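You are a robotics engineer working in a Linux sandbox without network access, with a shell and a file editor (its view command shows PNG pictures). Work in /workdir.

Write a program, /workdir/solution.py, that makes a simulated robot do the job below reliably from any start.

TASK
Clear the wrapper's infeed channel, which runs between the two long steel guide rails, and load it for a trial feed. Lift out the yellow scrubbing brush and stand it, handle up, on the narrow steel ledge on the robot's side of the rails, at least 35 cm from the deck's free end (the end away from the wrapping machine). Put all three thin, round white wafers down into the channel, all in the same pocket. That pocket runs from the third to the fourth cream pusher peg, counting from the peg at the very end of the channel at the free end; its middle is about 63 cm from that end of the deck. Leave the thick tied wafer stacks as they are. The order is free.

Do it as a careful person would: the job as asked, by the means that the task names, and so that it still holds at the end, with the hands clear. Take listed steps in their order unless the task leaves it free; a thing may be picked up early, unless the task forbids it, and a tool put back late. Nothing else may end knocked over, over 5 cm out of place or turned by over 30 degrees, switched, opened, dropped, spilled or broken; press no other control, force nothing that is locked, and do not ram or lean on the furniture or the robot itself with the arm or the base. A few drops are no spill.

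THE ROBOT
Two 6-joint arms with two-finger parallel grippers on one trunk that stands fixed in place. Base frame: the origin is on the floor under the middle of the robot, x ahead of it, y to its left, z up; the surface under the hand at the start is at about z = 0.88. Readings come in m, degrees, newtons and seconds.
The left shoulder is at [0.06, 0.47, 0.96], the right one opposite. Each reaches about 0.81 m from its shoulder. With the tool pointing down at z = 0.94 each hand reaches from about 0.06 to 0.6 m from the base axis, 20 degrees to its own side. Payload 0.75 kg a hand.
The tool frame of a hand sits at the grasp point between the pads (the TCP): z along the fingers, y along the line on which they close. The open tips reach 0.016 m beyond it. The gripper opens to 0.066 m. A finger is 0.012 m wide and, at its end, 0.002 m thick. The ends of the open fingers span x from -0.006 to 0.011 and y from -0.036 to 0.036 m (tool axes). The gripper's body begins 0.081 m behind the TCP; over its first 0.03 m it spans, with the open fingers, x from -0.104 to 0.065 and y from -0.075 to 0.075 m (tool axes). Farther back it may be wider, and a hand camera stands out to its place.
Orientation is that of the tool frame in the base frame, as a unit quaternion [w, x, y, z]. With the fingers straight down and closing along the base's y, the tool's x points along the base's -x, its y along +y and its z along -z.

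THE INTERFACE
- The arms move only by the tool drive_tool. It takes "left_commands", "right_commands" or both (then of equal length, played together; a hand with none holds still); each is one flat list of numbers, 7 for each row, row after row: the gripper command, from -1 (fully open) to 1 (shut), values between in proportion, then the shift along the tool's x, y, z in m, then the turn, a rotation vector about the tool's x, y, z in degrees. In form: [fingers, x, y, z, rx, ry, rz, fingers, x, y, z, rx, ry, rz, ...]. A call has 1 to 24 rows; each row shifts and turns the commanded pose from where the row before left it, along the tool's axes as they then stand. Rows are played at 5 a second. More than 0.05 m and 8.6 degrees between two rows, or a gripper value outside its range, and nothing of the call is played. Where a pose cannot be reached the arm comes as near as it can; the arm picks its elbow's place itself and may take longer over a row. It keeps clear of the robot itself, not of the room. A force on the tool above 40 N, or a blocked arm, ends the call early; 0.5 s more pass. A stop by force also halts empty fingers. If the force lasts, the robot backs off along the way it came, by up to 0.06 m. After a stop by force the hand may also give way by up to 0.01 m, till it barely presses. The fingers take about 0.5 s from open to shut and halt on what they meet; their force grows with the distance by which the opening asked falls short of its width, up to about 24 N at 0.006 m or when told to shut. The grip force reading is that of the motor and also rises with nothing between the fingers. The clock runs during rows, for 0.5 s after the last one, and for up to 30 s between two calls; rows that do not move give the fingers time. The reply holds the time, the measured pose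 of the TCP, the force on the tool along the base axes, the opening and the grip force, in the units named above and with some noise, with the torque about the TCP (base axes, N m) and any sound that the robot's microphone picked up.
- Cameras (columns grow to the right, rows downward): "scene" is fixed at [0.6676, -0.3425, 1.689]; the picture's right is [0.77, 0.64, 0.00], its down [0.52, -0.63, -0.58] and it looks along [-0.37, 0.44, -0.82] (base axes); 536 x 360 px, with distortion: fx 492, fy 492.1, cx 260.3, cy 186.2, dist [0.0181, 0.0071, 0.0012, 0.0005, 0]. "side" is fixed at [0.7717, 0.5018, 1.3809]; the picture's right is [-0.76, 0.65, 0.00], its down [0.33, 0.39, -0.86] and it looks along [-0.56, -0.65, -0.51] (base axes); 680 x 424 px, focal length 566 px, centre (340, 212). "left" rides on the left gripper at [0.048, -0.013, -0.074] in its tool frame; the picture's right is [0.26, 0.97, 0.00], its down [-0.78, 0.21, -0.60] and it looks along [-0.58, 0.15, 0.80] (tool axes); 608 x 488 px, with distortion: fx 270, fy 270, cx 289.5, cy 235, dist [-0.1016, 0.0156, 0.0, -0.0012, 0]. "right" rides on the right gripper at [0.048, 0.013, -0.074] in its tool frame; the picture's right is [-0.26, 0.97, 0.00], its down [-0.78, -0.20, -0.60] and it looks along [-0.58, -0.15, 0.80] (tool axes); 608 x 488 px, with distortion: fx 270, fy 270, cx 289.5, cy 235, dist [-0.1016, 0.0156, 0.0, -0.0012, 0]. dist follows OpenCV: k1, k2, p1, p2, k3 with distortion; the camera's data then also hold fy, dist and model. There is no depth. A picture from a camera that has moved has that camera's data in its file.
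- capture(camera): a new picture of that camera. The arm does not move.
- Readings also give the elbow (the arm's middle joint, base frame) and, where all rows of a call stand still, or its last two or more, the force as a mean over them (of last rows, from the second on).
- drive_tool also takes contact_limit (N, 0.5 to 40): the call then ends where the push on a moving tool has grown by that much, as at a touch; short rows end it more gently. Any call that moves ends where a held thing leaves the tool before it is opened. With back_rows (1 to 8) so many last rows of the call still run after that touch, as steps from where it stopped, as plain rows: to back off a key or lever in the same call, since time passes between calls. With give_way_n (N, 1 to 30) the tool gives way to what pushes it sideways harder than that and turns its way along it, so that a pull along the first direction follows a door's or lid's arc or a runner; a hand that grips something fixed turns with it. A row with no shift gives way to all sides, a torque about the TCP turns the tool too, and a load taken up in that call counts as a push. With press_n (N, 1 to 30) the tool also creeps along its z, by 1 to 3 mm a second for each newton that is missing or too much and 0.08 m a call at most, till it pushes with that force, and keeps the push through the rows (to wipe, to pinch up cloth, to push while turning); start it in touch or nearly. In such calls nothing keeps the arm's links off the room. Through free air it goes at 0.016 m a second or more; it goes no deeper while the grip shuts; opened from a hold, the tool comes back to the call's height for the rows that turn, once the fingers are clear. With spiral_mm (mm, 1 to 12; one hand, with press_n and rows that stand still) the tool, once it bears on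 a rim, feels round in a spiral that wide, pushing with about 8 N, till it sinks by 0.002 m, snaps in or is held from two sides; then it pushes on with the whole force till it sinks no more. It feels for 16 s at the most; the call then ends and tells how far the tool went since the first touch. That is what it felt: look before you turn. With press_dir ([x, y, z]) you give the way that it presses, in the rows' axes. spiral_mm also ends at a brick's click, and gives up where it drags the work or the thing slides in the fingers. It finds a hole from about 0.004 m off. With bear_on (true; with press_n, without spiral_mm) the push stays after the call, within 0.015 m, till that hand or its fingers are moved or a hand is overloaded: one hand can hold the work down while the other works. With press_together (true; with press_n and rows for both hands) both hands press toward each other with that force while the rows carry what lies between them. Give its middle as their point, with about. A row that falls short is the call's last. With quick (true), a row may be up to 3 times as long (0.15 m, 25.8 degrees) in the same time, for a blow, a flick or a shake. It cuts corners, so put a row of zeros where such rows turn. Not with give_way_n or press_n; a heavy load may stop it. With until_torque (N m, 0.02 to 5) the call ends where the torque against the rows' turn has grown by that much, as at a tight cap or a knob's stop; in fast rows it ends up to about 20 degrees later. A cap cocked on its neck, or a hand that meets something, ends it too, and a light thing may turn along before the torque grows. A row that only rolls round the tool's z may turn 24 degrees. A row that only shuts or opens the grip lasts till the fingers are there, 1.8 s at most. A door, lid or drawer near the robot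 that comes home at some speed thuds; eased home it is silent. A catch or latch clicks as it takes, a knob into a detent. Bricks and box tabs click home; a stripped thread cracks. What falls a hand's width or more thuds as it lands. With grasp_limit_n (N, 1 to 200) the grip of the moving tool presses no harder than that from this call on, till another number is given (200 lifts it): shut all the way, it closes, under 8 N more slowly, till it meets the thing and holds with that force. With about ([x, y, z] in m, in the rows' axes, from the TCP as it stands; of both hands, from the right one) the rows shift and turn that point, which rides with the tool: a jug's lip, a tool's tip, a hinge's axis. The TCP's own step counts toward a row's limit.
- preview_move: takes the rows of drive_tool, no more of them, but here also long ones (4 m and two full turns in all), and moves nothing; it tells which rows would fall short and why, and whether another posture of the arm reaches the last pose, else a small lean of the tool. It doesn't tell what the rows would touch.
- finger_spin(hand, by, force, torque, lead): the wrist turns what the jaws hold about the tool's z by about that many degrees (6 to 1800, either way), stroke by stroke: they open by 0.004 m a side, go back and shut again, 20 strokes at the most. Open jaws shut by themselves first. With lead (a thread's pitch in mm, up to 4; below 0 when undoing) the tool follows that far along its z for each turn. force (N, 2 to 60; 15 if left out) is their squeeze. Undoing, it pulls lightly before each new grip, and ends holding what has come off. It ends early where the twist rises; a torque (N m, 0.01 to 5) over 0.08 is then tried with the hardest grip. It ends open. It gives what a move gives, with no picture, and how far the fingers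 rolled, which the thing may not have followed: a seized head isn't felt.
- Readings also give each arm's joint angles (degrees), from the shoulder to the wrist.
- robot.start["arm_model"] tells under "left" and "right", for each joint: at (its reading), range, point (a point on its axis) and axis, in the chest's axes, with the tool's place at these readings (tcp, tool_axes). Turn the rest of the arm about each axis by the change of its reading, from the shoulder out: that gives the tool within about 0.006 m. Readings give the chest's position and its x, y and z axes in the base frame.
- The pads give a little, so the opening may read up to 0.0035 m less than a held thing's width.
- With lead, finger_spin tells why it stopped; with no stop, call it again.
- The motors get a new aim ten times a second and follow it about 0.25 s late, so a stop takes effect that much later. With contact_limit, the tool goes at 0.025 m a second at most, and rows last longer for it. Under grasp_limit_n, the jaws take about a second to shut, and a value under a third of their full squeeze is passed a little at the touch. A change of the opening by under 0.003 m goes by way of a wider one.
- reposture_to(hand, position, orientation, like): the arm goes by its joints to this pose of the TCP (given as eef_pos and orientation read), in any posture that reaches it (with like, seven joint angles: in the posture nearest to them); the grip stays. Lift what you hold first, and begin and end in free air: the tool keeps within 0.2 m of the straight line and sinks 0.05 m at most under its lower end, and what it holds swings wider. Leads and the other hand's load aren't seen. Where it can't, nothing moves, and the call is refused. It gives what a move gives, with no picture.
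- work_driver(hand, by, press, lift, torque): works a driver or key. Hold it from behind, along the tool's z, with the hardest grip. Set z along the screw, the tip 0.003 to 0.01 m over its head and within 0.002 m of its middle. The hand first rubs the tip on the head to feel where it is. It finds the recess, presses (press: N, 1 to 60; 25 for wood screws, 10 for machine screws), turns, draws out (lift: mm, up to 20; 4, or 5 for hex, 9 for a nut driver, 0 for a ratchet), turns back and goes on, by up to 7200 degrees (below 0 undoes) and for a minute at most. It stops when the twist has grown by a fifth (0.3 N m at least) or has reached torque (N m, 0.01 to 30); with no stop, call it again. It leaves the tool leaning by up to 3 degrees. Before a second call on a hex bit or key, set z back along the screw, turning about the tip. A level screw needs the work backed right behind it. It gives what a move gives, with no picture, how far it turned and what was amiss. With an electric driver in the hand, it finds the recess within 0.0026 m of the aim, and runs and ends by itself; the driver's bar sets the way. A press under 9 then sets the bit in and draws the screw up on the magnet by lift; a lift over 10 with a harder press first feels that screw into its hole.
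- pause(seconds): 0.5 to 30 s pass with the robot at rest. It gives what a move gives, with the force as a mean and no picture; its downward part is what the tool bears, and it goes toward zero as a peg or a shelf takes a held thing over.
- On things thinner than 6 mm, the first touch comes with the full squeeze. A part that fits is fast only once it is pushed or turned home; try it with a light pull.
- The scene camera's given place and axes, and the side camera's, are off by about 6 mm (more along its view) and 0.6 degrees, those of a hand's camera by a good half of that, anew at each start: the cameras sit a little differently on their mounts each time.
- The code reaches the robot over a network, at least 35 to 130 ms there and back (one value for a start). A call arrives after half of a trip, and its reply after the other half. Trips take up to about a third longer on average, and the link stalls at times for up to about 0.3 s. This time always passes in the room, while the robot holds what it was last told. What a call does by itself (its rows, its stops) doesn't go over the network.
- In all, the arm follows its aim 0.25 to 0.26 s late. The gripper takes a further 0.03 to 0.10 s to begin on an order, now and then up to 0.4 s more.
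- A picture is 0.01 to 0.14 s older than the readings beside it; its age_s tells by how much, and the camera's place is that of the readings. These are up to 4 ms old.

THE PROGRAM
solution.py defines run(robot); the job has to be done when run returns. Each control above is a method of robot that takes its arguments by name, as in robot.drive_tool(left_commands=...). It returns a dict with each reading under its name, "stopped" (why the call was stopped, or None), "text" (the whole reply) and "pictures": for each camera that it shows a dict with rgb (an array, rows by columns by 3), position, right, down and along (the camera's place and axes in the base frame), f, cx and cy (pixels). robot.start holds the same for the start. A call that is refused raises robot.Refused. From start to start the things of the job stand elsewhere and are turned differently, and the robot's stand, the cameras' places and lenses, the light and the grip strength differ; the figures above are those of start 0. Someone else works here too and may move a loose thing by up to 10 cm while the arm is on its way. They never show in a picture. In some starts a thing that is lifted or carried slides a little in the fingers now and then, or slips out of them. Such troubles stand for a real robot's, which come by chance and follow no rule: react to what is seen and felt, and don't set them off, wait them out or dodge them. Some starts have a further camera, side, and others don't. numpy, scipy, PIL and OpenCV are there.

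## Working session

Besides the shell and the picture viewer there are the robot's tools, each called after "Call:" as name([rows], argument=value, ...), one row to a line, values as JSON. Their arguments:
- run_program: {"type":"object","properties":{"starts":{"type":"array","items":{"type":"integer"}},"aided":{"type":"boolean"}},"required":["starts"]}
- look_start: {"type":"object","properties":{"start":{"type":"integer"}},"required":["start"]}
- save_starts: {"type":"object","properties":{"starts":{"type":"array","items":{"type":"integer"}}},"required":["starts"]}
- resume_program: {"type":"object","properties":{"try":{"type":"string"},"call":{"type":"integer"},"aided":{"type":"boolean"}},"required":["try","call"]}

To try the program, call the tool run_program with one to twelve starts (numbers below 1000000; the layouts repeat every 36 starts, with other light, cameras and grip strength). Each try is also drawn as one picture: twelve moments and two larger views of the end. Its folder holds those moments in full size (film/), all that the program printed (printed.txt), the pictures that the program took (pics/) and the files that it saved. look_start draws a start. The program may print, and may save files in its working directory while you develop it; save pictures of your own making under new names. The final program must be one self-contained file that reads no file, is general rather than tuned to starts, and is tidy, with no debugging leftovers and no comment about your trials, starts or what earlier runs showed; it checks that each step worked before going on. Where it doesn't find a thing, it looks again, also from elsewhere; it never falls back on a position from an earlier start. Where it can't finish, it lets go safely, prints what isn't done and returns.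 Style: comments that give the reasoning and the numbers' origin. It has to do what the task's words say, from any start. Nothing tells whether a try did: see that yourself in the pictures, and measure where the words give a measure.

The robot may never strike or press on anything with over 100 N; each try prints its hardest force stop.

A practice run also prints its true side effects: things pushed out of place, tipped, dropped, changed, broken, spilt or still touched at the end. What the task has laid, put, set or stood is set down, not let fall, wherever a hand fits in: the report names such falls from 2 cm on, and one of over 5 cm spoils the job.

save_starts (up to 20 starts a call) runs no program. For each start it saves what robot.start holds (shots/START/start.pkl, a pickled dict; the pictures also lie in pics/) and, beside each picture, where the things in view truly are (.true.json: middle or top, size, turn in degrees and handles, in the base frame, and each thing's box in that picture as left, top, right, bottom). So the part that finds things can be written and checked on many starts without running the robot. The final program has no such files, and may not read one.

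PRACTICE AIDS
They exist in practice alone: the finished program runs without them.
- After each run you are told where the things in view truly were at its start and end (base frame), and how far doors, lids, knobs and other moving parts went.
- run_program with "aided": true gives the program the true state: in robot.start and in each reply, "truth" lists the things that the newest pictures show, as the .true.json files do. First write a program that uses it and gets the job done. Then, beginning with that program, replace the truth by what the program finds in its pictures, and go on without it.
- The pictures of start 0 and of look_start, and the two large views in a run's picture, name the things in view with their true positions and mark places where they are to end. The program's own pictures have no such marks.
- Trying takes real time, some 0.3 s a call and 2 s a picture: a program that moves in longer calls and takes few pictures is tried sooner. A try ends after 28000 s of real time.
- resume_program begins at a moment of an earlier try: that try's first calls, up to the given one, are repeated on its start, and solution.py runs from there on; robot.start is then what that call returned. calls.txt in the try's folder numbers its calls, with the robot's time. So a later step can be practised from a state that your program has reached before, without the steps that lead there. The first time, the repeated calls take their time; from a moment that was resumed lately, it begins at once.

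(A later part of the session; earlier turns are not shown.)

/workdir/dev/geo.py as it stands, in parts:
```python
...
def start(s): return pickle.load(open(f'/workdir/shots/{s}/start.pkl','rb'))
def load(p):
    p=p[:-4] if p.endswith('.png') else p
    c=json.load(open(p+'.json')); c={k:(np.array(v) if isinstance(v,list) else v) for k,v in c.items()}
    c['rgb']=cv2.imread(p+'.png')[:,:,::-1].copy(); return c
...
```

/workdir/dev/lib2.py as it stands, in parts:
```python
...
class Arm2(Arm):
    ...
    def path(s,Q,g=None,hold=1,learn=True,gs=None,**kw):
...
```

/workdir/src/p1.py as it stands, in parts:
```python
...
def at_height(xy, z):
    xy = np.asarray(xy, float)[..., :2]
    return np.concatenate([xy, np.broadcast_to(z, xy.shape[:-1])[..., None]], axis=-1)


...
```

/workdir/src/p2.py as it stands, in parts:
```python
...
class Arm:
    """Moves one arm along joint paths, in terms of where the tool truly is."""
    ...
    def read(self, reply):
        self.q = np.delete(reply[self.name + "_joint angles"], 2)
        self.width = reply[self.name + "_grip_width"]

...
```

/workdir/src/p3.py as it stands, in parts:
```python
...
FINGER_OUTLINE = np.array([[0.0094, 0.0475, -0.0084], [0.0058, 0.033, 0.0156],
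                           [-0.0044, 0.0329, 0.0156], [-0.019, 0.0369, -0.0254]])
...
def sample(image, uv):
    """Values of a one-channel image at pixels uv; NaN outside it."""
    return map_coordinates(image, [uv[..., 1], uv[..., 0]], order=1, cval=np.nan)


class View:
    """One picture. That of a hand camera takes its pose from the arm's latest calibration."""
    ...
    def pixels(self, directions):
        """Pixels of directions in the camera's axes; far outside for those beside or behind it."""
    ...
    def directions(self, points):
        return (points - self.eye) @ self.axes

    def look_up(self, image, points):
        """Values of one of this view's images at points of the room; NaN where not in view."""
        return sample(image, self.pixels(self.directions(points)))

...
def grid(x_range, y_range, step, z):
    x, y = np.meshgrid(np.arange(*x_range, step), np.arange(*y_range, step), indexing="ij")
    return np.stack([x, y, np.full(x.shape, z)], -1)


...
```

Call:
run_program(starts=[1,3,5,13,24,29,33,34], aided=true)

```text
start 1: the program ran to its end; ended at 65 s after 43 calls; force stops 0; side effects: none; picture: runs/010_start1/film.png
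truly, at the start (base frame, m): scrubbing brush middle [0.6, 0.072, 0.922], turned 90.0 degrees; rear ledge top [0.405, 0.37, 0.88], turned 90.0 degrees; single sago wafer middle [0.397, 0.223, 0.882], turned -77.0 degrees; single sago wafer middle [0.407, 0.009, 0.882], turned -118.0 degrees; single sago wafer middle [0.364, -0.153, 0.882], turned 24.0 degrees; medium tied wafer stack middle [0.4, 0.75, 0.917], turned 90.0 degrees; long tied wafer stack middle [0.4, 0.9, 0.917], turned 90.0 degrees; chain pusher middle [0.6, -0.03, 0.882], slid to -0.0 (shut -0.104, open 0.004); chain pusher middle [0.6, -0.245, 0.882], slid to -0.0 (shut -0.104, open 0.004); long tied wafer stack middle [0.6, 0.667, 0.916], turned 90.0 degrees; chain pusher middle [0.6, 0.615, 0.882], slid to -0.0 (shut -0.104, open 0.004); chain carrier middle [0.596, -0.127, 0.794], slid to 0.0 (shut -0.363, open 1.749)
truly, at the end (base frame, m): scrubbing brush middle [0.6, 0.072, 0.922], turned 90.0 degrees; rear ledge top [0.405, 0.37, 0.88], turned 90.0 degrees; single sago wafer middle [0.397, 0.223, 0.882], turned -77.0 degrees; single sago wafer middle [0.407, 0.009, 0.882], turned -118.0 degrees; single sago wafer middle [0.364, -0.153, 0.882], turned 24.0 degrees; fanned tied wafer stack middle [0.6, 0.454, 0.916], turned 90.0 degrees; medium tied wafer stack middle [0.4, 0.75, 0.917], turned 90.0 degrees; wafer crumb middle [0.502, 0.212, 0.926], turned 95.0 degrees; chain pusher middle [0.6, -0.459, 0.873], slid to -0.0 (shut -0.095, open 0.013); chain pusher middle [0.6, 0.4, 0.882], slid to -0.0 (shut -0.104, open 0.004)
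truly, parts that move: chain pusher slides from -104 (shut) to 4 (open) mm: -0 at the start, -0 to -0 on the way, -0 at the end; chain carrier slides from -363 (shut) to 1749 (open) mm: 0 at the start, 0 to 0 on the way, 0 at the end; chain pusher slides from -95 (shut) to 13 (open) mm: -0 at the start, -0 to -0 on the way, -0 at the end; sliding guide rail slides from 0 (shut) to 30 (open) mm: 0 at the start, 0 to 0 on the way, 0 at the end; chain carrier slides from -890 (shut) to 1223 (open) mm: 0 at the start, 0 to 0 on the way, 0 at the end; chain carrier slides from -793 (shut) to 1320 (open) mm: 0 at the start, 0 to 0 on the way, 0 at the end; chain carrier slides from -578 (shut) to 1534 (open) mm: 0 at the start, 0 to 0 on the way, 0 at the end; chain carrier slides from -460 (shut) to 1653 (open) mm: 0 at the start, 0 to 0 on the way, 0 at the end
   18.   65.   12.   82. -168.] [0.45 0.12 1.15] [-0.2 -0.1 -0.1  0.2  0.  -0.5]
0 right [-24.  22.  49.  -3. 103. -23.] [ 0.43 -0.65  1.18] [-0.3 -0.4  0.6  0.  -0.2 -0.3]
1 right [ -3.  30.  40.   4. 104.  -3.] [ 0.51 -0.48  1.17] [ 0.   1.4 -2.3  0.1  1.2  0.1]
2 right [  5.   7.  70.   4. 108.   5.] [ 0.39 -0.42  1.2 ] [-0.  -0.2  0.5  0.1 -0.1  0.2]
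3 right [12. 32. 39. 16. 98. 42.] [ 0.52 -0.3   1.17] [-0.1 -0.8  1.6  0.2 -1.  -0.3]
4 right [44. 23. 61.  0. 62. 34.] [ 0.4  -0.09  1.12] [-0.  -0.1  0.4  0.2  0.1  0.1]
5 right [ 36.  28.  43.   9. 110.  38.] [ 0.38 -0.17  1.18] [ 0.2  0.7 -1.1 -0.1  0.3  0.5]
6 right [51. 31. 40. 11. 89. 17.] [ 0.33 -0.06  1.16] [ 0.1  0.3 -0.5 -0.   0.  -0.1]
7 right [ 44.  33.  47.  16.  89. -46.] [ 0.41 -0.13  1.1 ] [-0.1 -0.3  0.5 -0.   0.2  0. ]
8 right [  67.   13.   84.  -29.   76. -108.] [ 0.33 -0.1   1.12] [ 0.2 -0.1  0.2 -0.1 -0.3 -0.1]
9 right [  41.   18.   65.   12.   82. -168.] [ 0.45 -0.12  1.15] [-0.  -0.  -0.2 -0.2  0.1 -0. ]
end                                                                                                                                                                                                                                                                                                                                                                                                                                                                                                                                                                                                                                                                                                                                                                                                                                                                                                                                                                                                                                                                                                                                                                                                                                                                                                                                                                                                                                                                                                                                                            .

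start 3: the program ran to its end; ended at 64 s after 43 calls; force stops 0; side effects: none; picture: runs/010_start3/film.png
truly, at the start (base frame, m): scrubbing brush middle [0.65, 0.222, 0.922], turned 90.0 degrees; rear ledge top [0.455, 0.52, 0.88], turned 90.0 degrees; single sago wafer middle [0.48, 0.152, 0.882], turned -153.0 degrees; tail feed pocket top [0.65, 0.227, 0.88], turned 90.0 degrees; single sago wafer middle [0.498, 0.045, 0.882], turned -83.0 degrees; single sago wafer middle [0.497, -0.088, 0.882], turned -25.0 degrees; chain pusher middle [0.65, 0.335, 0.882], slid to -0.0 (shut -0.104, open 0.004); chain pusher middle [0.65, 0.12, 0.882], slid to -0.0 (shut -0.104, open 0.004); chain pusher middle [0.65, -0.095, 0.882], slid to -0.0 (shut -0.104, open 0.004)
truly, at the end (base frame, m): scrubbing brush middle [0.65, 0.222, 0.922], turned 90.0 degrees; rear ledge top [0.455, 0.52, 0.88], turned 90.0 degrees; single sago wafer middle [0.48, 0.152, 0.882], turned -153.0 degrees; tail feed pocket top [0.65, 0.227, 0.88], turned 90.0 degrees; single sago wafer middle [0.498, 0.045, 0.882], turned -83.0 degrees; single sago wafer middle [0.497, -0.088, 0.882], turned -25.0 degrees
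truly, parts that move: chain pusher slides from -104 (shut) to 4 (open) mm: -0 at the start, -0 to -0 on the way, -0 at the end; sliding guide rail slides from 0 (shut) to 30 (open) mm: 0 at the start, 0 to 0 on the way, 0 at the end; chain carrier slides from -793 (shut) to 1320 (open) mm: 0 at the start, 0 to 0 on the way, 0 at the end; chain carrier slides from -460 (shut) to 1653 (open) mm: 0 at the start, 0 to 0 on the way, 0 at the end; chain carrier slides from -363 (shut) to 1749 (open) mm: 0 at the start, 0 to 0 on the way, 0 at the end; chain carrier slides from -244 (shut) to 1868 (open) mm: 0 at the start, 0 to 0 on the way, 0 at the end; chain carrier slides from -148 (shut) to 1965 (open) mm: 0 at the start, 0 to 0 on the way, 0 at the end; tail clamp knob turns from 0 (shut) to 180 (open) degrees: 0 at the start, 0 to 0 on the way, 0 at the end
[  32.   34.   42.   20.   95. -139.] [0.53 0.17 1.12] [ 0.  -1.   1.8 -0.3 -1.4 -0.5]
0 right [-17.  35.  28. -11. 110. -49.] [ 0.48 -0.65  1.18] [-0.5 -0.8  2.1 -0.2 -1.2 -0.2]
1 right [-4. 19. 62.  5. 81. -5.] [ 0.5  -0.48  1.14] [-0.   0.5 -0.6  0.   0.3 -0.2]
2 right [  4.  19.  53.   4. 113.   5.] [ 0.44 -0.42  1.2 ] [-0.2  0.8 -1.5 -0.2  0.8  0.1]
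3 right [24. 30. 43. -4. 88. 22.] [ 0.5  -0.25  1.14] [ 0.4  1.4 -2.9  0.   1.8 -0. ]
4 right [40. 34. 43.  2. 70. 30.] [ 0.45 -0.09  1.12] [-0.5 -1.1  1.9  0.2 -1.3 -0.1]
5 right [ 30.  30.  40.  12. 106.  63.] [ 0.43 -0.17  1.18] [-0.  -1.1  1.8 -0.1 -1.5 -0.3]
6 right [43. 34. 39. 18. 86. 38.] [ 0.38 -0.06  1.16] [ 0.1  1.1 -1.8 -0.1  1.4  0.5]
7 right [ 34.  31.  57.  27.  79. -60.] [ 0.46 -0.17  1.07] [-0.1  0.   0.8  0.1 -0.4 -0.5]
8 right [  61.   17.   78.  -28.   75. -114.] [ 0.38 -0.1   1.12] [ 0.1 -0.2  0.6 -0.  -0.5  0.3]
9 right [  41.   39.   29.    7.  103. -135.] [ 0.5  -0.12  1.15] [ 0.   0.5 -1.3 -0.1  0.9  0.1]
end                                                                                                                                                                                                                                                                                                                                                                                                                                                                                                                                                                                                                                                                                                                                                                                                                                                                                                                                                                                                                                                                                                                                                                                                                                                                                                                                                                                                                                                                                                                                                            .

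start 5: the program ran to its end; ended at 65 s after 43 calls; force stops 0; side effects: none; picture: runs/010_start5/film.png
truly, at the start (base frame, m): scrubbing brush middle [0.653, -0.167, 0.922], turned 88.0 degrees; rear ledge top [0.455, 0.12, 0.88], turned 90.0 degrees; single sago wafer middle [0.483, 0.068, 0.882], turned -151.0 degrees; single sago wafer middle [0.472, -0.088, 0.882], turned -81.0 degrees; single sago wafer middle [0.485, -0.219, 0.882], turned -2.0 degrees; chain pusher middle [0.65, -0.28, 0.882], slid to -0.0 (shut -0.104, open 0.004); fanned tied wafer stack middle [0.65, 0.204, 0.916], turned 90.0 degrees; chain pusher middle [0.65, 0.15, 0.882], slid to -0.0 (shut -0.104, open 0.004); chain pusher middle [0.65, -0.065, 0.882], slid to -0.0 (shut -0.104, open 0.004)
truly, at the end (base frame, m): scrubbing brush middle [0.653, -0.167, 0.922], turned 88.0 degrees; rear ledge top [0.455, 0.12, 0.88], turned 90.0 degrees; single sago wafer middle [0.483, 0.068, 0.882], turned -151.0 degrees; tail feed pocket top [0.65, -0.173, 0.88], turned 90.0 degrees; single sago wafer middle [0.472, -0.088, 0.882], turned -81.0 degrees; single sago wafer middle [0.485, -0.219, 0.882], turned -2.0 degrees; medium tied wafer stack middle [0.45, 0.5, 0.917], turned 90.0 degrees; long tied wafer stack middle [0.45, 0.65, 0.917], turned 90.0 degrees; long tied wafer stack middle [0.65, 0.417, 0.916], turned 90.0 degrees
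truly, parts that move: chain pusher slides from -104 (shut) to 4 (open) mm: -0 at the start, -0 to -0 on the way, -0 at the end; sliding guide rail slides from 0 (shut) to 30 (open) mm: 0 at the start, 0 to 0 on the way, 0 at the end; chain carrier slides from -675 (shut) to 1438 (open) mm: 0 at the start, 0 to 0 on the way, 0 at the end; chain carrier slides from -578 (shut) to 1534 (open) mm: 0 at the start, 0 to 0 on the way, 0 at the end; chain pusher slides from -95 (shut) to 13 (open) mm: -0 at the start, -0 to -0 on the way, -0 at the end; tail clamp knob turns from 0 (shut) to 180 (open) degrees: 0 at the start, 0 to 0 on the way, 0 at the end
[  41.   39.   29.    7.  103. -135.] [0.5  0.12 1.15] [-0.1 -0.4  1.1  0.  -0.7 -0.6]
0 right [-17.  35.  29. -10. 110. -49.] [ 0.48 -0.65  1.18] [ 0.   0.3 -0.2  0.1  0.2 -0.1]
1 right [-4. 18. 63.  5. 81. -5.] [ 0.5  -0.48  1.14] [ 0.1  0.1 -0.2  0.   0.4  0.4]
2 right [  4.  19.  53.   4. 113.   5.] [ 0.44 -0.42  1.2 ] [ 0.1 -0.3  1.  -0.4 -0.9  0. ]
3 right [24. 30. 45. -4. 88. 22.] [ 0.5  -0.25  1.14] [ 0.   0.3 -0.9  0.1  0.6 -0.2]
4 right [40. 33. 45.  2. 69. 30.] [ 0.45 -0.09  1.12] [-0.  -0.  -0.2  0.1  0.2  0.1]
5 right [ 31.  29.  41.  12. 106.  63.] [ 0.43 -0.17  1.18] [ 0.1 -0.3  0.1  0.1 -0.6  0.2]
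6 right [43. 33. 40. 18. 85. 38.] [ 0.38 -0.06  1.16] [ 0.1 -0.  -0.4 -0.1  0.2 -0. ]
7 right [ 34.  31.  57.  28.  79. -60.] [ 0.46 -0.17  1.07] [ 0.1  0.1  0.6 -0.3 -0.3  0. ]
8 right [  61.   18.   77.  -28.   75. -114.] [ 0.38 -0.1   1.12] [-0.  -0.2  0.1  0.3  0.2 -0.1]
9 right [  32.   34.   42.   20.   95. -139.] [ 0.53 -0.17  1.12] [-0.2  0.1 -0.1 -0.  -0.  -0.1]
end                                                                                                                                                                                                                                                                                                                                                                                                                                                                                                                                                                                                                                                                                                                                                                                                                                                                                                                                                                                                                                                                                                                                                                                                                                                                                                                                                                                                                                                                                                                                                            .

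start 13: the program ran to its end; ended at 61 s after 43 calls; force stops 0; side effects: none; picture: runs/010_start13/film.png
truly, at the start (base frame, m): scrubbing brush middle [0.6, -0.228, 0.922], turned 90.0 degrees; rear ledge top [0.405, 0.07, 0.88], turned 90.0 degrees; single sago wafer middle [0.409, 0.067, 0.882], turned 20.0 degrees; tail feed pocket top [0.6, -0.223, 0.88], turned 90.0 degrees; single sago wafer middle [0.404, -0.154, 0.882], turned 12.0 degrees; single sago wafer middle [0.363, -0.257, 0.882], turned -168.0 degrees; medium tied wafer stack middle [0.4, 0.45, 0.917], turned 90.0 degrees; long tied wafer stack middle [0.4, 0.6, 0.917], turned 90.0 degrees; long tied wafer stack middle [0.6, 0.367, 0.916], turned 90.0 degrees; chain pusher middle [0.6, 0.53, 0.882], slid to -0.0 (shut -0.104, open 0.004); chain pusher middle [0.6, -0.33, 0.882], slid to -0.0 (shut -0.104, open 0.004); short tied wafer stack middle [0.6, 0.63, 0.916], turned 90.0 degrees; chain pusher middle [0.6, 0.315, 0.882], slid to -0.0 (shut -0.104, open 0.004); chain pusher middle [0.6, -0.546, 0.882], slid to -0.0 (shut -0.104, open 0.004); chain pusher middle [0.6, -0.115, 0.882], slid to -0.0 (shut -0.104, open 0.004); fanned tied wafer stack middle [0.6, 0.154, 0.916], turned 90.0 degrees
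truly, at the end (base frame, m): scrubbing brush middle [0.6, -0.228, 0.922], turned 90.0 degrees; rear ledge top [0.405, 0.07, 0.88], turned 90.0 degrees; single sago wafer middle [0.409, 0.067, 0.882], turned 20.0 degrees; tail feed pocket top [0.6, -0.223, 0.88], turned 90.0 degrees; single sago wafer middle [0.404, -0.154, 0.882], turned 12.0 degrees; single sago wafer middle [0.363, -0.257, 0.882], turned -168.0 degrees; medium tied wafer stack middle [0.4, 0.45, 0.917], turned 90.0 degrees; long tied wafer stack middle [0.4, 0.6, 0.917], turned 90.0 degrees; long tied wafer stack middle [0.6, 0.367, 0.916], turned 90.0 degrees; chain pusher middle [0.6, -0.546, 0.882], slid to -0.0 (shut -0.104, open 0.004); short tied wafer stack middle [0.6, 0.63, 0.916], turned 90.0 degrees; chain pusher middle [0.6, 0.53, 0.882], slid to -0.0 (shut -0.104, open 0.004)
truly, parts that move: chain pusher slides from -104 (shut) to 4 (open) mm: -0 at the start, -0 to -0 on the way, -0 at the end; sliding guide rail slides from 0 (shut) to 30 (open) mm: 0 at the start, 0 to 0 on the way, 0 at the end; tail clamp knob turns from 0 (shut) to 180 (open) degrees: 0 at the start, 0 to 0 on the way, 0 at the end; chain pusher slides from -95 (shut) to 13 (open) mm: -0 at the start, -0 to -0 on the way, -0 at the end
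   18.   66.   12.   82. -168.] [0.45 0.12 1.15] [-0.2 -0.6  0.6  0.2 -0.7 -0.5]
0 right [-24.  22.  48.  -3. 103. -24.] [ 0.43 -0.65  1.18] [ 0.1  0.3 -0.5 -0.4  0.5  0.1]
1 right [ -4.  30.  40.   4. 104.  -3.] [ 0.51 -0.48  1.17] [ 0.2 -1.   2.   0.  -0.7  0. ]
2 right [  4.   7.  70.   4. 108.   5.] [ 0.39 -0.42  1.2 ] [ 0.2  0.  -0.3  0.1 -0.1  0.5]
3 right [12. 32. 40. 16. 98. 42.] [ 0.52 -0.3   1.17] [-0.4  0.9 -2.   0.1  1.2  0. ]
4 right [44. 23. 61.  0. 62. 34.] [ 0.4  -0.09  1.12] [ 0.3  0.4 -0.1 -0.2 -0.2  0.1]
5 right [ 36.  27.  44.   9. 110.  38.] [ 0.38 -0.17  1.18] [ 0.1  0.8 -1.4  0.1  0.3 -0. ]
6 right [51. 31. 40. 11. 89. 17.] [ 0.33 -0.06  1.16] [-0.1 -0.3  0.4 -0.1 -0.1 -0.2]
7 right [ 44.  34.  46.  16.  90. -46.] [ 0.41 -0.13  1.1 ] [-0.  -0.3  0.7 -0.  -0.  -0.3]
8 right [  67.   13.   84.  -29.   76. -108.] [ 0.33 -0.1   1.12] [-0.  -0.2  0.3  0.1 -0.1  0. ]
9 right [  41.   18.   65.   12.   82. -168.] [ 0.45 -0.12  1.15] [ 0.  -0.7  0.9 -0.2 -0.8 -0.2]
end                                                                                                                                                                                                                                                                                                                                                                                                                                                                                                                                                                                                                                                                                                                                                                                                                                                                                                                                                                                                                                                                                                                                                                                                                                                                                                                                                                                                                                                          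                                                                                                  .

start 24: the program ran to its end; ended at 66 s after 43 calls; force stops 0; side effects: none; picture: runs/010_start24/film.png
truly, at the start (base frame, m): scrubbing brush middle [0.544, -0.092, 0.922], turned -91.0 degrees; rear ledge top [0.355, 0.22, 0.88], turned 90.0 degrees; single sago wafer middle [0.38, 0.139, 0.882], turned 98.0 degrees; tail feed pocket top [0.55, -0.073, 0.88], turned 90.0 degrees; single sago wafer middle [0.355, 0.035, 0.882], turned 90.0 degrees; single sago wafer middle [0.341, -0.061, 0.882], turned -161.0 degrees; chain pusher middle [0.55, -0.18, 0.882], slid to -0.0 (shut -0.104, open 0.004); chain pusher middle [0.55, 0.035, 0.882], slid to -0.0 (shut -0.104, open 0.004); chain pusher middle [0.55, 0.25, 0.882], slid to -0.0 (shut -0.104, open 0.004); fanned tied wafer stack middle [0.55, 0.304, 0.916], turned 90.0 degrees; chain pusher middle [0.55, -0.395, 0.882], slid to -0.0 (shut -0.104, open 0.004); chain carrier middle [0.546, -0.277, 0.794], slid to 0.0 (shut -0.363, open 1.749); chain pusher middle [0.55, -0.062, 0.782], slid to -0.0 (shut -0.004, open 0.104); chain carrier middle [0.546, 0.153, 0.794], slid to 0.0 (shut -0.793, open 1.32); sliding guide rail middle [0.623, 0.287, 0.903], slid to 0.0 (shut 0.0, open 0.03)
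truly, at the end (base frame, m): scrubbing brush middle [0.544, -0.092, 0.922], turned -91.0 degrees; rear ledge top [0.355, 0.22, 0.88], turned 90.0 degrees; single sago wafer middle [0.38, 0.139, 0.882], turned 98.0 degrees; tail feed pocket top [0.55, -0.073, 0.88], turned 90.0 degrees; single sago wafer middle [0.355, 0.035, 0.882], turned 90.0 degrees; single sago wafer middle [0.341, -0.061, 0.882], turned -161.0 degrees; medium tied wafer stack middle [0.35, 0.6, 0.917], turned 90.0 degrees; long tied wafer stack middle [0.55, 0.517, 0.916], turned 90.0 degrees; chain pusher middle [0.55, -0.395, 0.882], slid to -0.0 (shut -0.104, open 0.004); fanned tied wafer stack middle [0.55, 0.304, 0.916], turned 90.0 degrees; chain pusher middle [0.55, -0.609, 0.873], slid to -0.0 (shut -0.095, open 0.013)
truly, parts that move: chain pusher slides from -104 (shut) to 4 (open) mm: -0 at the start, -0 to -0 on the way, -0 at the end; chain carrier slides from -363 (shut) to 1749 (open) mm: 0 at the start, 0 to 0 on the way, 0 at the end; chain pusher slides from -4 (shut) to 104 (open) mm: -0 at the start, -0 to -0 on the way, -0 at the end; chain carrier slides from -793 (shut) to 1320 (open) mm: 0 at the start, 0 to 0 on the way, 0 at the end; sliding guide rail slides from 0 (shut) to 30 (open) mm: 0 at the start, 0 to 0 on the way, 0 at the end; chain pusher slides from -95 (shut) to 13 (open) mm: -0 at the start, -0 to -0 on the way, -0 at the end; tail clamp knob turns from 0 (shut) to 180 (open) degrees: 0 at the start, 0 to 0 on the way, 0 at the end
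   10.   77.   11.   78. -164.] [0.4  0.12 1.15] [ 0.1 -0.2  0.3 -0.4 -0.4  0.1]
0 right [-27.  11.  65.  -3.  98. -26.] [ 0.38 -0.65  1.18] [-0.1  0.1  0.1 -0.5 -0.1 -0.1]
1 right [-4. 16. 62.  4. 96. -4.] [ 0.46 -0.48  1.17] [-0.2  0.1 -0.2  0.3  0.1  0.1]
2 right [  5.  -3.  82.   4. 106.   5.] [ 0.34 -0.42  1.2 ] [ 0.1 -0.1  0.2  0.  -0.2 -0.2]
3 right [ 25.  28.  44.   0. 102.  24.] [ 0.46 -0.25  1.17] [ 0.  -0.2  0.7 -0.2 -0.3  0.2]
4 right [48. 15. 73. -3. 58. 39.] [ 0.35 -0.09  1.12] [-0.   0.3 -0.3  0.2  0.4  0. ]
5 right [ 40.  17.  61.   9. 103.  41.] [ 0.33 -0.17  1.18] [ 0.1 -0.1  0.3  0.  -0.6 -0.1]
6 right [56. 22. 55. 10. 83. 20.] [ 0.28 -0.06  1.16] [-0.1  0.2 -0.5  0.2  0.7  0. ]
7 right [ 48.  24.  62.  15.  83. -44.] [ 0.36 -0.13  1.1 ] [-0.  -0.2  0.3 -0.1 -0.3 -0.2]
8 right [  73.   10.   88.  -30.   78. -101.] [ 0.28 -0.1   1.12] [-0.   0.  -0.2  0.3 -0.1  0. ]
9 right [  46.   10.   77.   11.   78. -164.] [ 0.4  -0.12  1.15] [ 0.1 -0.1  0.  -0.4 -0.4 -0.1]
end                                                                                                                                                                                                                                                                                                                                                                                                                                                                                                                                                                                                                                                                                                                                                                                                                                                                                                                                                                                                                                                                                                                                                                                                                                                                                                                                                                                                                                                          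                                                                                                  .

start 29: the program ran to its end; ended at 60 s after 43 calls; force stops 0; side effects: none; picture: runs/010_start29/film.png
truly, at the start (base frame, m): scrubbing brush middle [0.552, -0.187, 0.922], turned 99.0 degrees; rear ledge top [0.355, 0.12, 0.88], turned 90.0 degrees; single sago wafer middle [0.369, 0.009, 0.882], turned 163.0 degrees; single sago wafer middle [0.391, -0.311, 0.882], turned 122.0 degrees; single sago wafer middle [0.333, -0.437, 0.882], turned -118.0 degrees; medium tied wafer stack middle [0.35, 0.5, 0.917], turned 90.0 degrees; long tied wafer stack middle [0.55, 0.417, 0.916], turned 90.0 degrees; long tied wafer stack middle [0.35, 0.65, 0.917], turned 90.0 degrees; chain pusher middle [0.55, 0.365, 0.882], slid to -0.0 (shut -0.104, open 0.004); chain pusher middle [0.55, 0.58, 0.882], slid to -0.0 (shut -0.104, open 0.004); chain pusher middle [0.55, -0.28, 0.882], slid to -0.0 (shut -0.104, open 0.004); chain pusher middle [0.55, -0.495, 0.882], slid to -0.0 (shut -0.104, open 0.004); short tied wafer stack middle [0.55, 0.68, 0.916], turned 90.0 degrees; fanned tied wafer stack middle [0.55, 0.204, 0.916], turned 90.0 degrees; wafer crumb middle [0.452, -0.038, 0.926], turned 95.0 degrees; long tied wafer stack middle [0.74, 0.42, 0.917], turned 98.0 degrees
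truly, at the end (base frame, m): scrubbing brush middle [0.552, -0.187, 0.922], turned 99.0 degrees; rear ledge top [0.355, 0.12, 0.88], turned 90.0 degrees; single sago wafer middle [0.369, 0.009, 0.882], turned 163.0 degrees; tail feed pocket top [0.55, -0.173, 0.88], turned 90.0 degrees; single sago wafer middle [0.391, -0.311, 0.882], turned 122.0 degrees; single sago wafer middle [0.333, -0.437, 0.882], turned -118.0 degrees; medium tied wafer stack middle [0.35, 0.5, 0.917], turned 90.0 degrees; long tied wafer stack middle [0.35, 0.65, 0.917], turned 90.0 degrees; long tied wafer stack middle [0.55, 0.417, 0.916], turned 90.0 degrees; chain pusher middle [0.55, -0.495, 0.882], slid to -0.0 (shut -0.104, open 0.004); chain pusher middle [0.55, 0.365, 0.882], slid to -0.0 (shut -0.104, open 0.004); chain pusher middle [0.55, 0.58, 0.882], slid to -0.0 (shut -0.104, open 0.004); short tied wafer stack middle [0.55, 0.68, 0.916], turned 90.0 degrees
truly, parts that move: chain pusher slides from -104 (shut) to 4 (open) mm: -0 at the start, -0 to -0 on the way, -0 at the end; sliding guide rail slides from 0 (shut) to 30 (open) mm: 0 at the start, 0 to 0 on the way, 0 at the end; tail clamp knob turns from 0 (shut) to 180 (open) degrees: 0 at the start, 0 to 0 on the way, 0 at the end; chain pusher slides from -95 (shut) to 13 (open) mm: -0 at the start, -0 to -0 on the way, -0 at the end
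   10.   77.   11.   78. -164.] [0.4  0.12 1.15] [-0.  -0.2  0.7 -0.1 -0.5 -0.3]
0 right [-27.  11.  66.  -3.  97. -26.] [ 0.38 -0.65  1.18] [-0.8 -0.1  0.7 -0.2 -0.9 -0.7]
1 right [-4. 16. 62.  4. 96. -4.] [ 0.46 -0.48  1.17] [-0.1  0.1 -0.  -0.1 -0.2  0. ]
2 right [  5.  -3.  83.   4. 106.   6.] [ 0.34 -0.42  1.2 ] [-0.3  0.4 -0.2  0.3  0.2 -0.4]
3 right [ 25.  28.  44.   0. 102.  24.] [ 0.46 -0.25  1.17] [-0.1  0.4 -0.6  0.2  0.2 -0. ]
4 right [48. 15. 73. -3. 58. 39.] [ 0.35 -0.09  1.12] [-0.1  0.1 -0.  -0.1  0.1  0.1]
5 right [ 40.  17.  61.   9. 103.  41.] [ 0.33 -0.17  1.18] [-0.1 -0.4  0.3  0.  -0.4 -0.1]
6 right [56. 22. 55. 10. 83. 20.] [ 0.28 -0.06  1.16] [-0.1  0.3 -0.8  0.2  0.8 -0.2]
7 right [ 48.  24.  63.  15.  82. -44.] [ 0.36 -0.13  1.1 ] [ 0.   0.   0.6  0.  -0.7  0.1]
8 right [  73.   10.   89.  -30.   78. -101.] [ 0.28 -0.1   1.12] [ 0.1  0.1 -0.1 -0.   0.1  0.2]
9 right [  45.   10.   77.   11.   78. -164.] [ 0.4  -0.12  1.15] [ 0.2  0.6 -0.1 -0.2 -0.   0. ]
end                                                                                                                                                                                                                                                                                                                                                                                                                                                                                                                                                                                                                                                                                                                                                                                                                                                                                                                                                                                                                                                                                                                                                                                                                                                                                                                                                                                                                                                          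                                                                                                  .

start 33: the program ran to its end; ended at 65 s after 43 calls; force stops 0; side effects: none; picture: runs/010_start33/film.png
truly, at the start (base frame, m): scrubbing brush middle [0.543, 0.246, 0.922], turned 90.0 degrees; rear ledge top [0.355, 0.52, 0.88], turned 90.0 degrees; single sago wafer middle [0.329, 0.321, 0.882], turned 39.0 degrees; tail feed pocket top [0.55, 0.227, 0.88], turned 90.0 degrees; single sago wafer middle [0.353, 0.135, 0.882], turned 124.0 degrees; single sago wafer middle [0.367, -0.023, 0.882], turned 150.0 degrees; chain pusher middle [0.55, 0.335, 0.882], slid to -0.0 (shut -0.104, open 0.004); chain pusher middle [0.55, -0.309, 0.873], slid to -0.0 (shut -0.095, open 0.013); chain pusher middle [0.55, 0.12, 0.882], slid to -0.0 (shut -0.104, open 0.004)
truly, at the end (base frame, m): scrubbing brush middle [0.543, 0.246, 0.922], turned 90.0 degrees; rear ledge top [0.355, 0.52, 0.88], turned 90.0 degrees; single sago wafer middle [0.329, 0.321, 0.882], turned 39.0 degrees; single sago wafer middle [0.353, 0.135, 0.882], turned 124.0 degrees; single sago wafer middle [0.367, -0.023, 0.882], turned 150.0 degrees; fanned tied wafer stack middle [0.55, 0.604, 0.916], turned 90.0 degrees; chain pusher middle [0.55, 0.55, 0.882], slid to -0.0 (shut -0.104, open 0.004); chain pusher middle [0.55, 0.335, 0.882], slid to -0.0 (shut -0.104, open 0.004); chain pusher middle [0.55, -0.309, 0.873], slid to -0.0 (shut -0.095, open 0.013); sliding guide rail middle [0.623, 0.587, 0.903], slid to 0.0 (shut 0.0, open 0.03)
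truly, parts that move: chain pusher slides from -104 (shut) to 4 (open) mm: -0 at the start, -0 to -0 on the way, -0 at the end; chain pusher slides from -95 (shut) to 13 (open) mm: -0 at the start, -0 to -0 on the way, -0 at the end; sliding guide rail slides from 0 (shut) to 30 (open) mm: 0 at the start, 0 to 0 on the way, 0 at the end; chain carrier slides from -675 (shut) to 1438 (open) mm: 0 at the start, 0 to 0 on the way, 0 at the end; chain carrier slides from -578 (shut) to 1534 (open) mm: 0 at the start, 0 to 0 on the way, 0 at the end; chain carrier slides from -363 (shut) to 1749 (open) mm: 0 at the start, 0 to 0 on the way, 0 at the end; chain carrier slides from -244 (shut) to 1868 (open) mm: 0 at the start, 0 to 0 on the way, 0 at the end; tail clamp knob turns from 0 (shut) to 180 (open) degrees: 0 at the start, 0 to 0 on the way, 0 at the end
   10.   77.   11.   78. -164.] [0.4  0.12 1.15] [-0.1 -0.3  0.4  0.1 -0.7 -0.3]
0 right [-27.  11.  65.  -3.  98. -26.] [ 0.38 -0.65  1.18] [ 0.  -0.   0.2  0.   0.1 -0.3]
1 right [-4. 16. 62.  4. 96. -4.] [ 0.46 -0.48  1.17] [ 0.2  0.   0.3 -0.2 -0.1  0.3]
2 right [  5.  -3.  83.   4. 106.   5.] [ 0.34 -0.42  1.2 ] [-0.1  0.  -0.2  0.2 -0.   0.1]
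3 right [ 25.  27.  44.   0. 101.  24.] [ 0.46 -0.25  1.17] [ 0.1 -0.1  0.1 -0.2 -0.1 -0. ]
4 right [48. 15. 74. -3. 58. 39.] [ 0.35 -0.09  1.12] [-0.3 -0.3  0.4  0.2  0.  -0.1]
5 right [ 40.  16.  61.   9. 103.  41.] [ 0.33 -0.17  1.18] [ 0.3  0.3 -0.5 -0.1 -0.   0.2]
6 right [56. 22. 56. 10. 82. 20.] [ 0.28 -0.06  1.16] [-0.   0.   0.1  0.2 -0.2 -0.2]
7 right [ 48.  24.  62.  15.  83. -44.] [ 0.36 -0.13  1.1 ] [ 0.  -0.1  0.3 -0.1  0.3  0.1]
8 right [  73.   10.   88.  -30.   78. -101.] [ 0.28 -0.1   1.12] [-0.1  0.1 -0.5  0.   0.   0.1]
9 right [  46.   10.   76.   11.   78. -164.] [ 0.4  -0.12  1.15] [ 0.2 -0.1  0.3 -0.3 -0.6 -0.2]
end                                                                                                                                                                                                                                                                                                                                                                                                                                                                                                                                                                                                                                                                                                                                                                                                                                                                                                                                                                                                                                                                                                                                                                                                                                                                                                                                                                                                                                                                                                                                                            .

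start 34: the program ran to its end; ended at 61 s after 43 calls; force stops 0; side effects: none; picture: runs/010_start34/film.png
truly, at the start (base frame, m): scrubbing brush middle [0.7, 0.272, 0.922], turned 90.0 degrees; rear ledge top [0.505, 0.57, 0.88], turned 90.0 degrees; single sago wafer middle [0.46, 0.301, 0.882], turned -97.0 degrees; single sago wafer middle [0.542, 0.053, 0.882], turned 87.0 degrees; single sago wafer middle [0.472, -0.057, 0.882], turned 119.0 degrees; chain pusher middle [0.7, 0.17, 0.882], slid to -0.0 (shut -0.104, open 0.004); chain pusher middle [0.7, 0.385, 0.882], slid to -0.0 (shut -0.104, open 0.004)
truly, at the end (base frame, m): scrubbing brush middle [0.7, 0.272, 0.922], turned 90.0 degrees; rear ledge top [0.505, 0.57, 0.88], turned 90.0 degrees; single sago wafer middle [0.46, 0.301, 0.882], turned -97.0 degrees; single sago wafer middle [0.542, 0.053, 0.882], turned 87.0 degrees; single sago wafer middle [0.472, -0.057, 0.882], turned 119.0 degrees
truly, parts that move: chain pusher slides from -104 (shut) to 4 (open) mm: -0 at the start, -0 to -0 on the way, -0 at the end; chain carrier slides from -675 (shut) to 1438 (open) mm: 0 at the start, 0 to 0 on the way, 0 at the end; sliding guide rail slides from 0 (shut) to 30 (open) mm: 0 at the start, 0 to 0 on the way, 0 at the end; chain carrier slides from -578 (shut) to 1534 (open) mm: 0 at the start, 0 to 0 on the way, 0 at the end; chain carrier slides from -460 (shut) to 1653 (open) mm: 0 at the start, 0 to 0 on the way, 0 at the end; chain carrier slides from -363 (shut) to 1749 (open) mm: 0 at the start, 0 to 0 on the way, 0 at the end; chain pusher slides from -4 (shut) to 104 (open) mm: -0 at the start, -0 to -0 on the way, -0 at the end; chain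 carrier slides from -244 (shut) to 1868 (open) mm: 0 at the start, 0 to 0 on the way, 0 at the end
   29.   47.    3.   85. -138.] [0.51 0.14 1.15] [ 0.  -0.3  0.5  0.1 -0.4 -0.2]
0 right [-18.  22.  54.  -6.  87. -15.] [ 0.48 -0.62  1.16] [ 0.  -0.4  0.7  0.1 -0.1 -0.2]
1 right [-3. 32. 40.  4. 90. -4.] [ 0.55 -0.48  1.14] [-0.2  0.9 -1.2  0.   0.6  0.2]
2 right [ -0.  27.  40.  10. 115.  33.] [ 0.49 -0.42  1.2 ] [ 0.2 -0.7  1.6 -0.2 -1.1 -0. ]
3 right [19. 37. 33.  1. 87. 44.] [ 0.55 -0.25  1.14] [-0.1  0.8 -1.1  0.2 -0.  -0. ]
4 right [34. 37. 42.  9. 63. 51.] [ 0.5  -0.09  1.12] [ 0.2  0.5 -1.1 -0.3  1.   0.4]
5 right [ 37.  34.  33.  -1. 106.  36.] [ 0.42 -0.15  1.17] [-0.1  0.6 -1.5  0.3  0.9 -0.2]
6 right [ 58.  27.  53. -11.  71.  28.] [ 0.32 -0.03  1.12] [ 0.2 -0.6  1.6  0.1 -0.4 -0.1]
7 right [ 31.  45.  31.  28.  90. -57.] [ 0.51 -0.17  1.07] [-0.2 -0.3  0.7 -0.1 -0.9 -0.5]
8 right [  55.   23.   68.  -27.   75. -120.] [ 0.43 -0.1   1.12] [-0.1 -0.1  0.3  0.2 -0.2  0.1]
9 right [  40.   30.   46.    3.   85. -138.] [ 0.51 -0.14  1.15] [ 0.1 -0.8  1.9 -0.3 -1.1 -0.2]
end                                                                                                                                                                                                                                                                                                                                                                                                                                                                                                                                                                                                                                                                                                                                                                                                                                                                                                                                                                                                                                                                                                                                                                                                                                                                                                                                                      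                                                                                                                                                                                                      .
```

```bash
cd /workdir && cat >> src/p3.py <<'E'


def fit_mount(view):
    """Shift of a hand camera on its mount, from where its open fingers show in the picture."""
    arm = view.arm
    points, along = [], []
    for mirror in ([1, 1, 1], [1, -1, 1]):
        for a, b, count in zip(FINGER_OUTLINE, FINGER_OUTLINE[1:], (8, 3, 10)):
            for t in np.linspace(0.15, 0.85, count):
                points.append((a + (b - a) * t) * mirror)
                along.append((b - a) * mirror * mirror[1])
    points = np.array(points)

    def shown(p):
        return view.pixels((p - arm.eye) @ arm.eye_axes)

    tangent = shown(points + 0.01 * np.array(along)) - shown(points)
    outward = tangent[:, ::-1] * [-1, 1] / np.linalg.norm(tangent, axis=1, keepdims=True)
    # The fingers are nearly black, so their edge is best seen in the log of the brightness.
    image = cv2.GaussianBlur(np.log(view.rgb.max(axis=2) + 10.0), (0, 0), 0.8)
    shifts = np.array(list(itertools.product(np.arange(-0.012, 0.0121, 0.001), repeat=3)))
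    uv = shown(points - shifts[:, None])
    contrast = sample(image, uv + 2.5 * outward) - sample(image, uv - 2.5 * outward)
    shift = shifts[np.nan_to_num(np.clip(contrast, -0.3, 0.6)).mean(axis=1).argmax()]
    reach = np.arange(-4, 4.1, 0.5)
    for _ in range(2):
        uv = shown(points - shift)
        profile = sample(image, uv[:, None] + outward[:, None] * reach[:, None])
        rise = np.nan_to_num(profile[:, 2:] - profile[:, :-2])
        edge, sharp = uv + outward * reach[1:-1][rise.argmax(axis=1), None], rise.max(axis=1) > 0.15
        shift = least_squares(
            lambda t: np.r_[((shown(points - t) - edge) * outward).sum(axis=1) * sharp, t / 0.003],
            shift, loss="soft_l1", x_scale=1e-3).x
    return shift
E
cat > dev/off.py <<'E'
import sys,pickle,json,glob,time,numpy as np,cv2,types
np.set_printoptions(precision=4,suppress=True,linewidth=200)
src=''.join(open(f).read() for f in sorted(glob.glob('/workdir/src/p*.py')))
S=types.ModuleType('S'); exec(compile(src,'all','exec'),S.__dict__)
OFFS=json.load(open('/workdir/dev/offs.json'))
def loadlog(n,run='010'):
    st,LOG=pickle.load(open(f'/workdir/runs/{run}_start{n}/log.pkl','rb'))
    robot=types.SimpleNamespace(start=st); arms={a:S.Arm(robot,a) for a in('left','right')}
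    V=[]
    for l in LOG:
        if l['arm']: arms[l['arm']].width=l['width']
        V.append(S.View(l['pic'],arms.get(l['arm'])))
    T={}
    for l in LOG:
        for t in l['truth'] or []:
            if 'centre' in t: T[(t['name'],tuple(t['centre']))]=t
    W=np.array([k[1][:2] for k in T if k[0]=='single sago wafer']); B=[T[k] for k in T if k[0]=='scrubbing brush'][0]
    return robot,arms,V,W,B,OFFS[str(n%36)]
def rect(v,xr,yr,step,z):
    uv=v.pixels(v.directions(S.grid(xr,yr,step,z))).astype(np.float32); return cv2.remap(v.rgb,uv[...,0],uv[...,1],cv2.INTER_LINEAR)
def save(p,rgb): cv2.imwrite(p,np.ascontiguousarray(rgb[:,:,::-1]))
def tile(ims,nc):
    ims=list(ims)
    while len(ims)%nc: ims.append(ims[0]*0)
    return np.vstack([np.hstack(ims[i:i+nc]) for i in range(0,len(ims),nc)])
E
python3 - <<'E'
import sys; sys.path.insert(0,'/workdir/dev')
from off import *
robot,arms,V,W,B,(cx,y0)=loadlog(13)
for a in arms.values(): print([ (S.fit_mount(v)*1e3).round(1) for v in V if v.arm is a][:5])
save('/workdir/pics/a.png',tile([rect(v,(cx-0.33,cx+0.13),(-0.95,0.65),0.003,0.88) for v in V[1:]],3))
E
```

```text
[array([-1.9, -0.6,  0.2]), array([-2. , -0.7,  0.2]), array([-1.9, -0.7, -0.2]), array([-1.9, -0.7, -0. ]), array([-1.9, -0.7,  0. ])]
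[array([-3.8, -0.4, -1.9]), array([-3.8, -0.4, -1.5]), array([-3.9, -0.4, -1.2]), array([-3.9, -0.5, -1.1]), array([-3.9, -0.4, -1.3])]
```

View /workdir/pics/a.png

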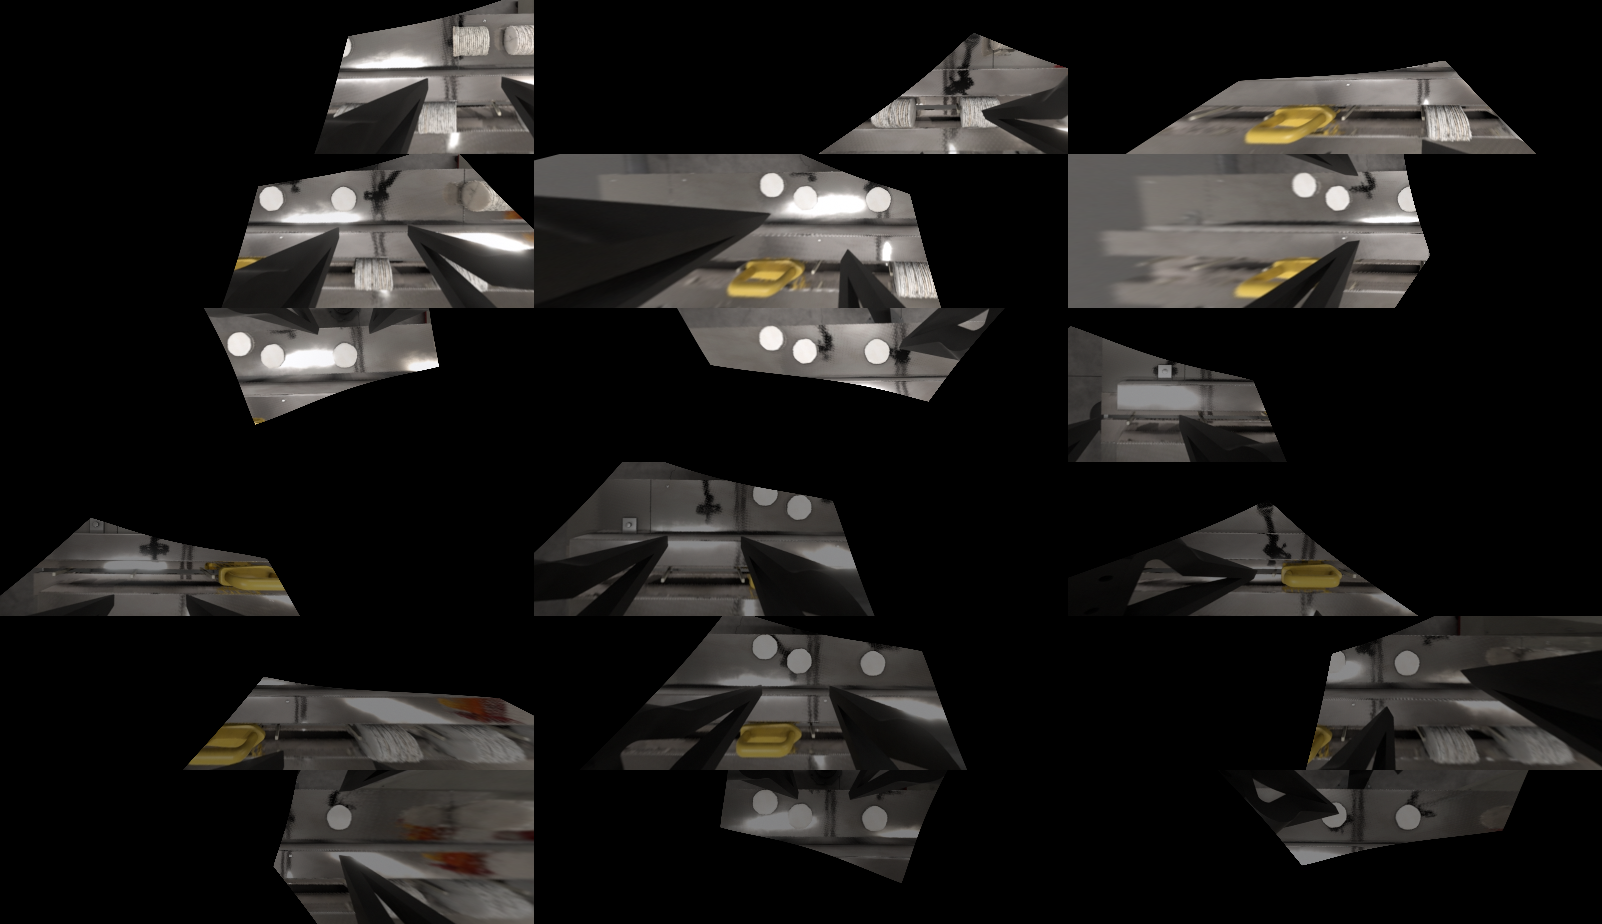

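```bash
cd /workdir && python3 - <<'E'
import sys; sys.path.insert(0,'/workdir/dev')
from off import *
for n in (1,3,5,13,24,29,33,34):
    robot,arms,V,W,B,(cx,y0)=loadlog(n)
    for a in arms.values():
        vs=[v for v in V if v.arm is a]
        wv=[np.nanmedian(v.look_up(v.white,S.at_height(W,0.883))) for v in vs]
        print(n,a.name[0],[int(np.nanpercentile(v.white,99.7)) for v in vs],np.nan_to_num(wv).astype(int),(np.median([S.fit_mount(v) for v in vs[:3]],0)*1e3).round(1))
import pickle
L=[]
for s in range(36):
    d=pickle.load(open(f'shots/{s}/start.pkl','rb')); L+=[int(np.percentile(d['pictures'][a]['rgb'].min(2),99.9)) for a in('left','right')]
print(sorted(L))
E
```

```text
1 l [213, 218, 225, 233, 222, 224, 214, 211] [204   0   0 222 212 219 204 204] [-2.5  2.2 -0.2]
1 r [237, 255, 255, 255, 255, 255, 255, 255, 255, 255] [  0   0 254   0   0 254 254 254 254 254] [-6.9 -1.1 10.2]
3 l [239, 246, 253, 234, 242, 242, 255, 245] [200   0   0 229 238 238 231 222] [-1.1  1.7 -2.6]
3 r [182, 250, 241, 255, 248, 235, 241, 255, 236, 255] [  0   0 233   0   0 230 229 244 225 254] [-6.7 -3.7  0.4]
5 l [255, 255, 205, 255, 255, 255, 255, 255] [  0   0   0 235 243 231 217 232] [-7.5  2.8  6.1]
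5 r [245, 248, 254, 238, 255, 255, 238, 238, 238, 255] [  0   0 107   0   0 249 219 226 221 243] [-5.4 -1.  -2.1]
13 l [252, 212, 208, 240, 255, 252, 252, 242] [  0   0   0 212 225 223 223 235] [-1.9 -0.7  0.2]
13 r [147, 137, 139, 128, 133, 135, 138, 132, 132, 134] [  0   0 132   0   0 130 128 123 116 117] [-3.8 -0.4 -1.5]
24 l [255, 255, 245, 255, 255, 255, 255, 245] [254   0   0 254 245 254 248 236] [-2.7  0.8  0.5]
24 r [251, 255, 252, 255, 255, 252, 232, 248, 255, 255] [  0   0 250   0   0 248 212 242 245 239] [-4.2 -3.1  0.9]
29 l [255, 255, 243, 255, 233, 240, 247, 235] [  0   0   0 241 214 102 217 155] [-1.6 -2.   3.5]
29 r [248, 237, 229, 223, 255, 251, 231, 238, 225, 241] [  0   0 217   0   0 242 219 232 205 214] [-7.5  0.2  5.5]
33 l [255, 255, 253, 255, 255, 255, 255, 255] [187   0   0 137 245 254 173 254] [ 0.3  1.6 -3.9]
33 r [213, 247, 255, 255, 255, 255, 255, 255, 255, 250] [  0   0   0   0   0 254 254 245 254 244] [-6.1 -2.5 -1.8]
34 l [255, 255, 231, 255, 246, 254, 255, 255] [  0   0 228 254 244 253 254 254] [ 0.4 -2.8 -8.1]
34 r [192, 234, 237, 236, 241, 241, 253, 251, 240, 251] [  0   0   0   0   0 237 249 246 235 249] [ 0.2 -0.4  3. ]
[137, 195, 213, 220, 223, 226, 228, 232, 239, 239, 239, 240, 240, 240, 240, 242, 242, 243, 244, 245, 246, 246, 247, 248, 248, 249, 250, 250, 251, 252, 252, 253, 254, 254, 255, 255, 255, 255, 255, 255, 255, 255, 255, 255, 255, 255, 255, 255, 255, 255, 255, 255, 255, 255, 255, 255, 255, 255, 255, 255, 255, 255, 255, 255, 255, 255, 255, 255, 255, 255, 255, 255]<stdin>:7: RuntimeWarning: All-NaN slice encountered
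```

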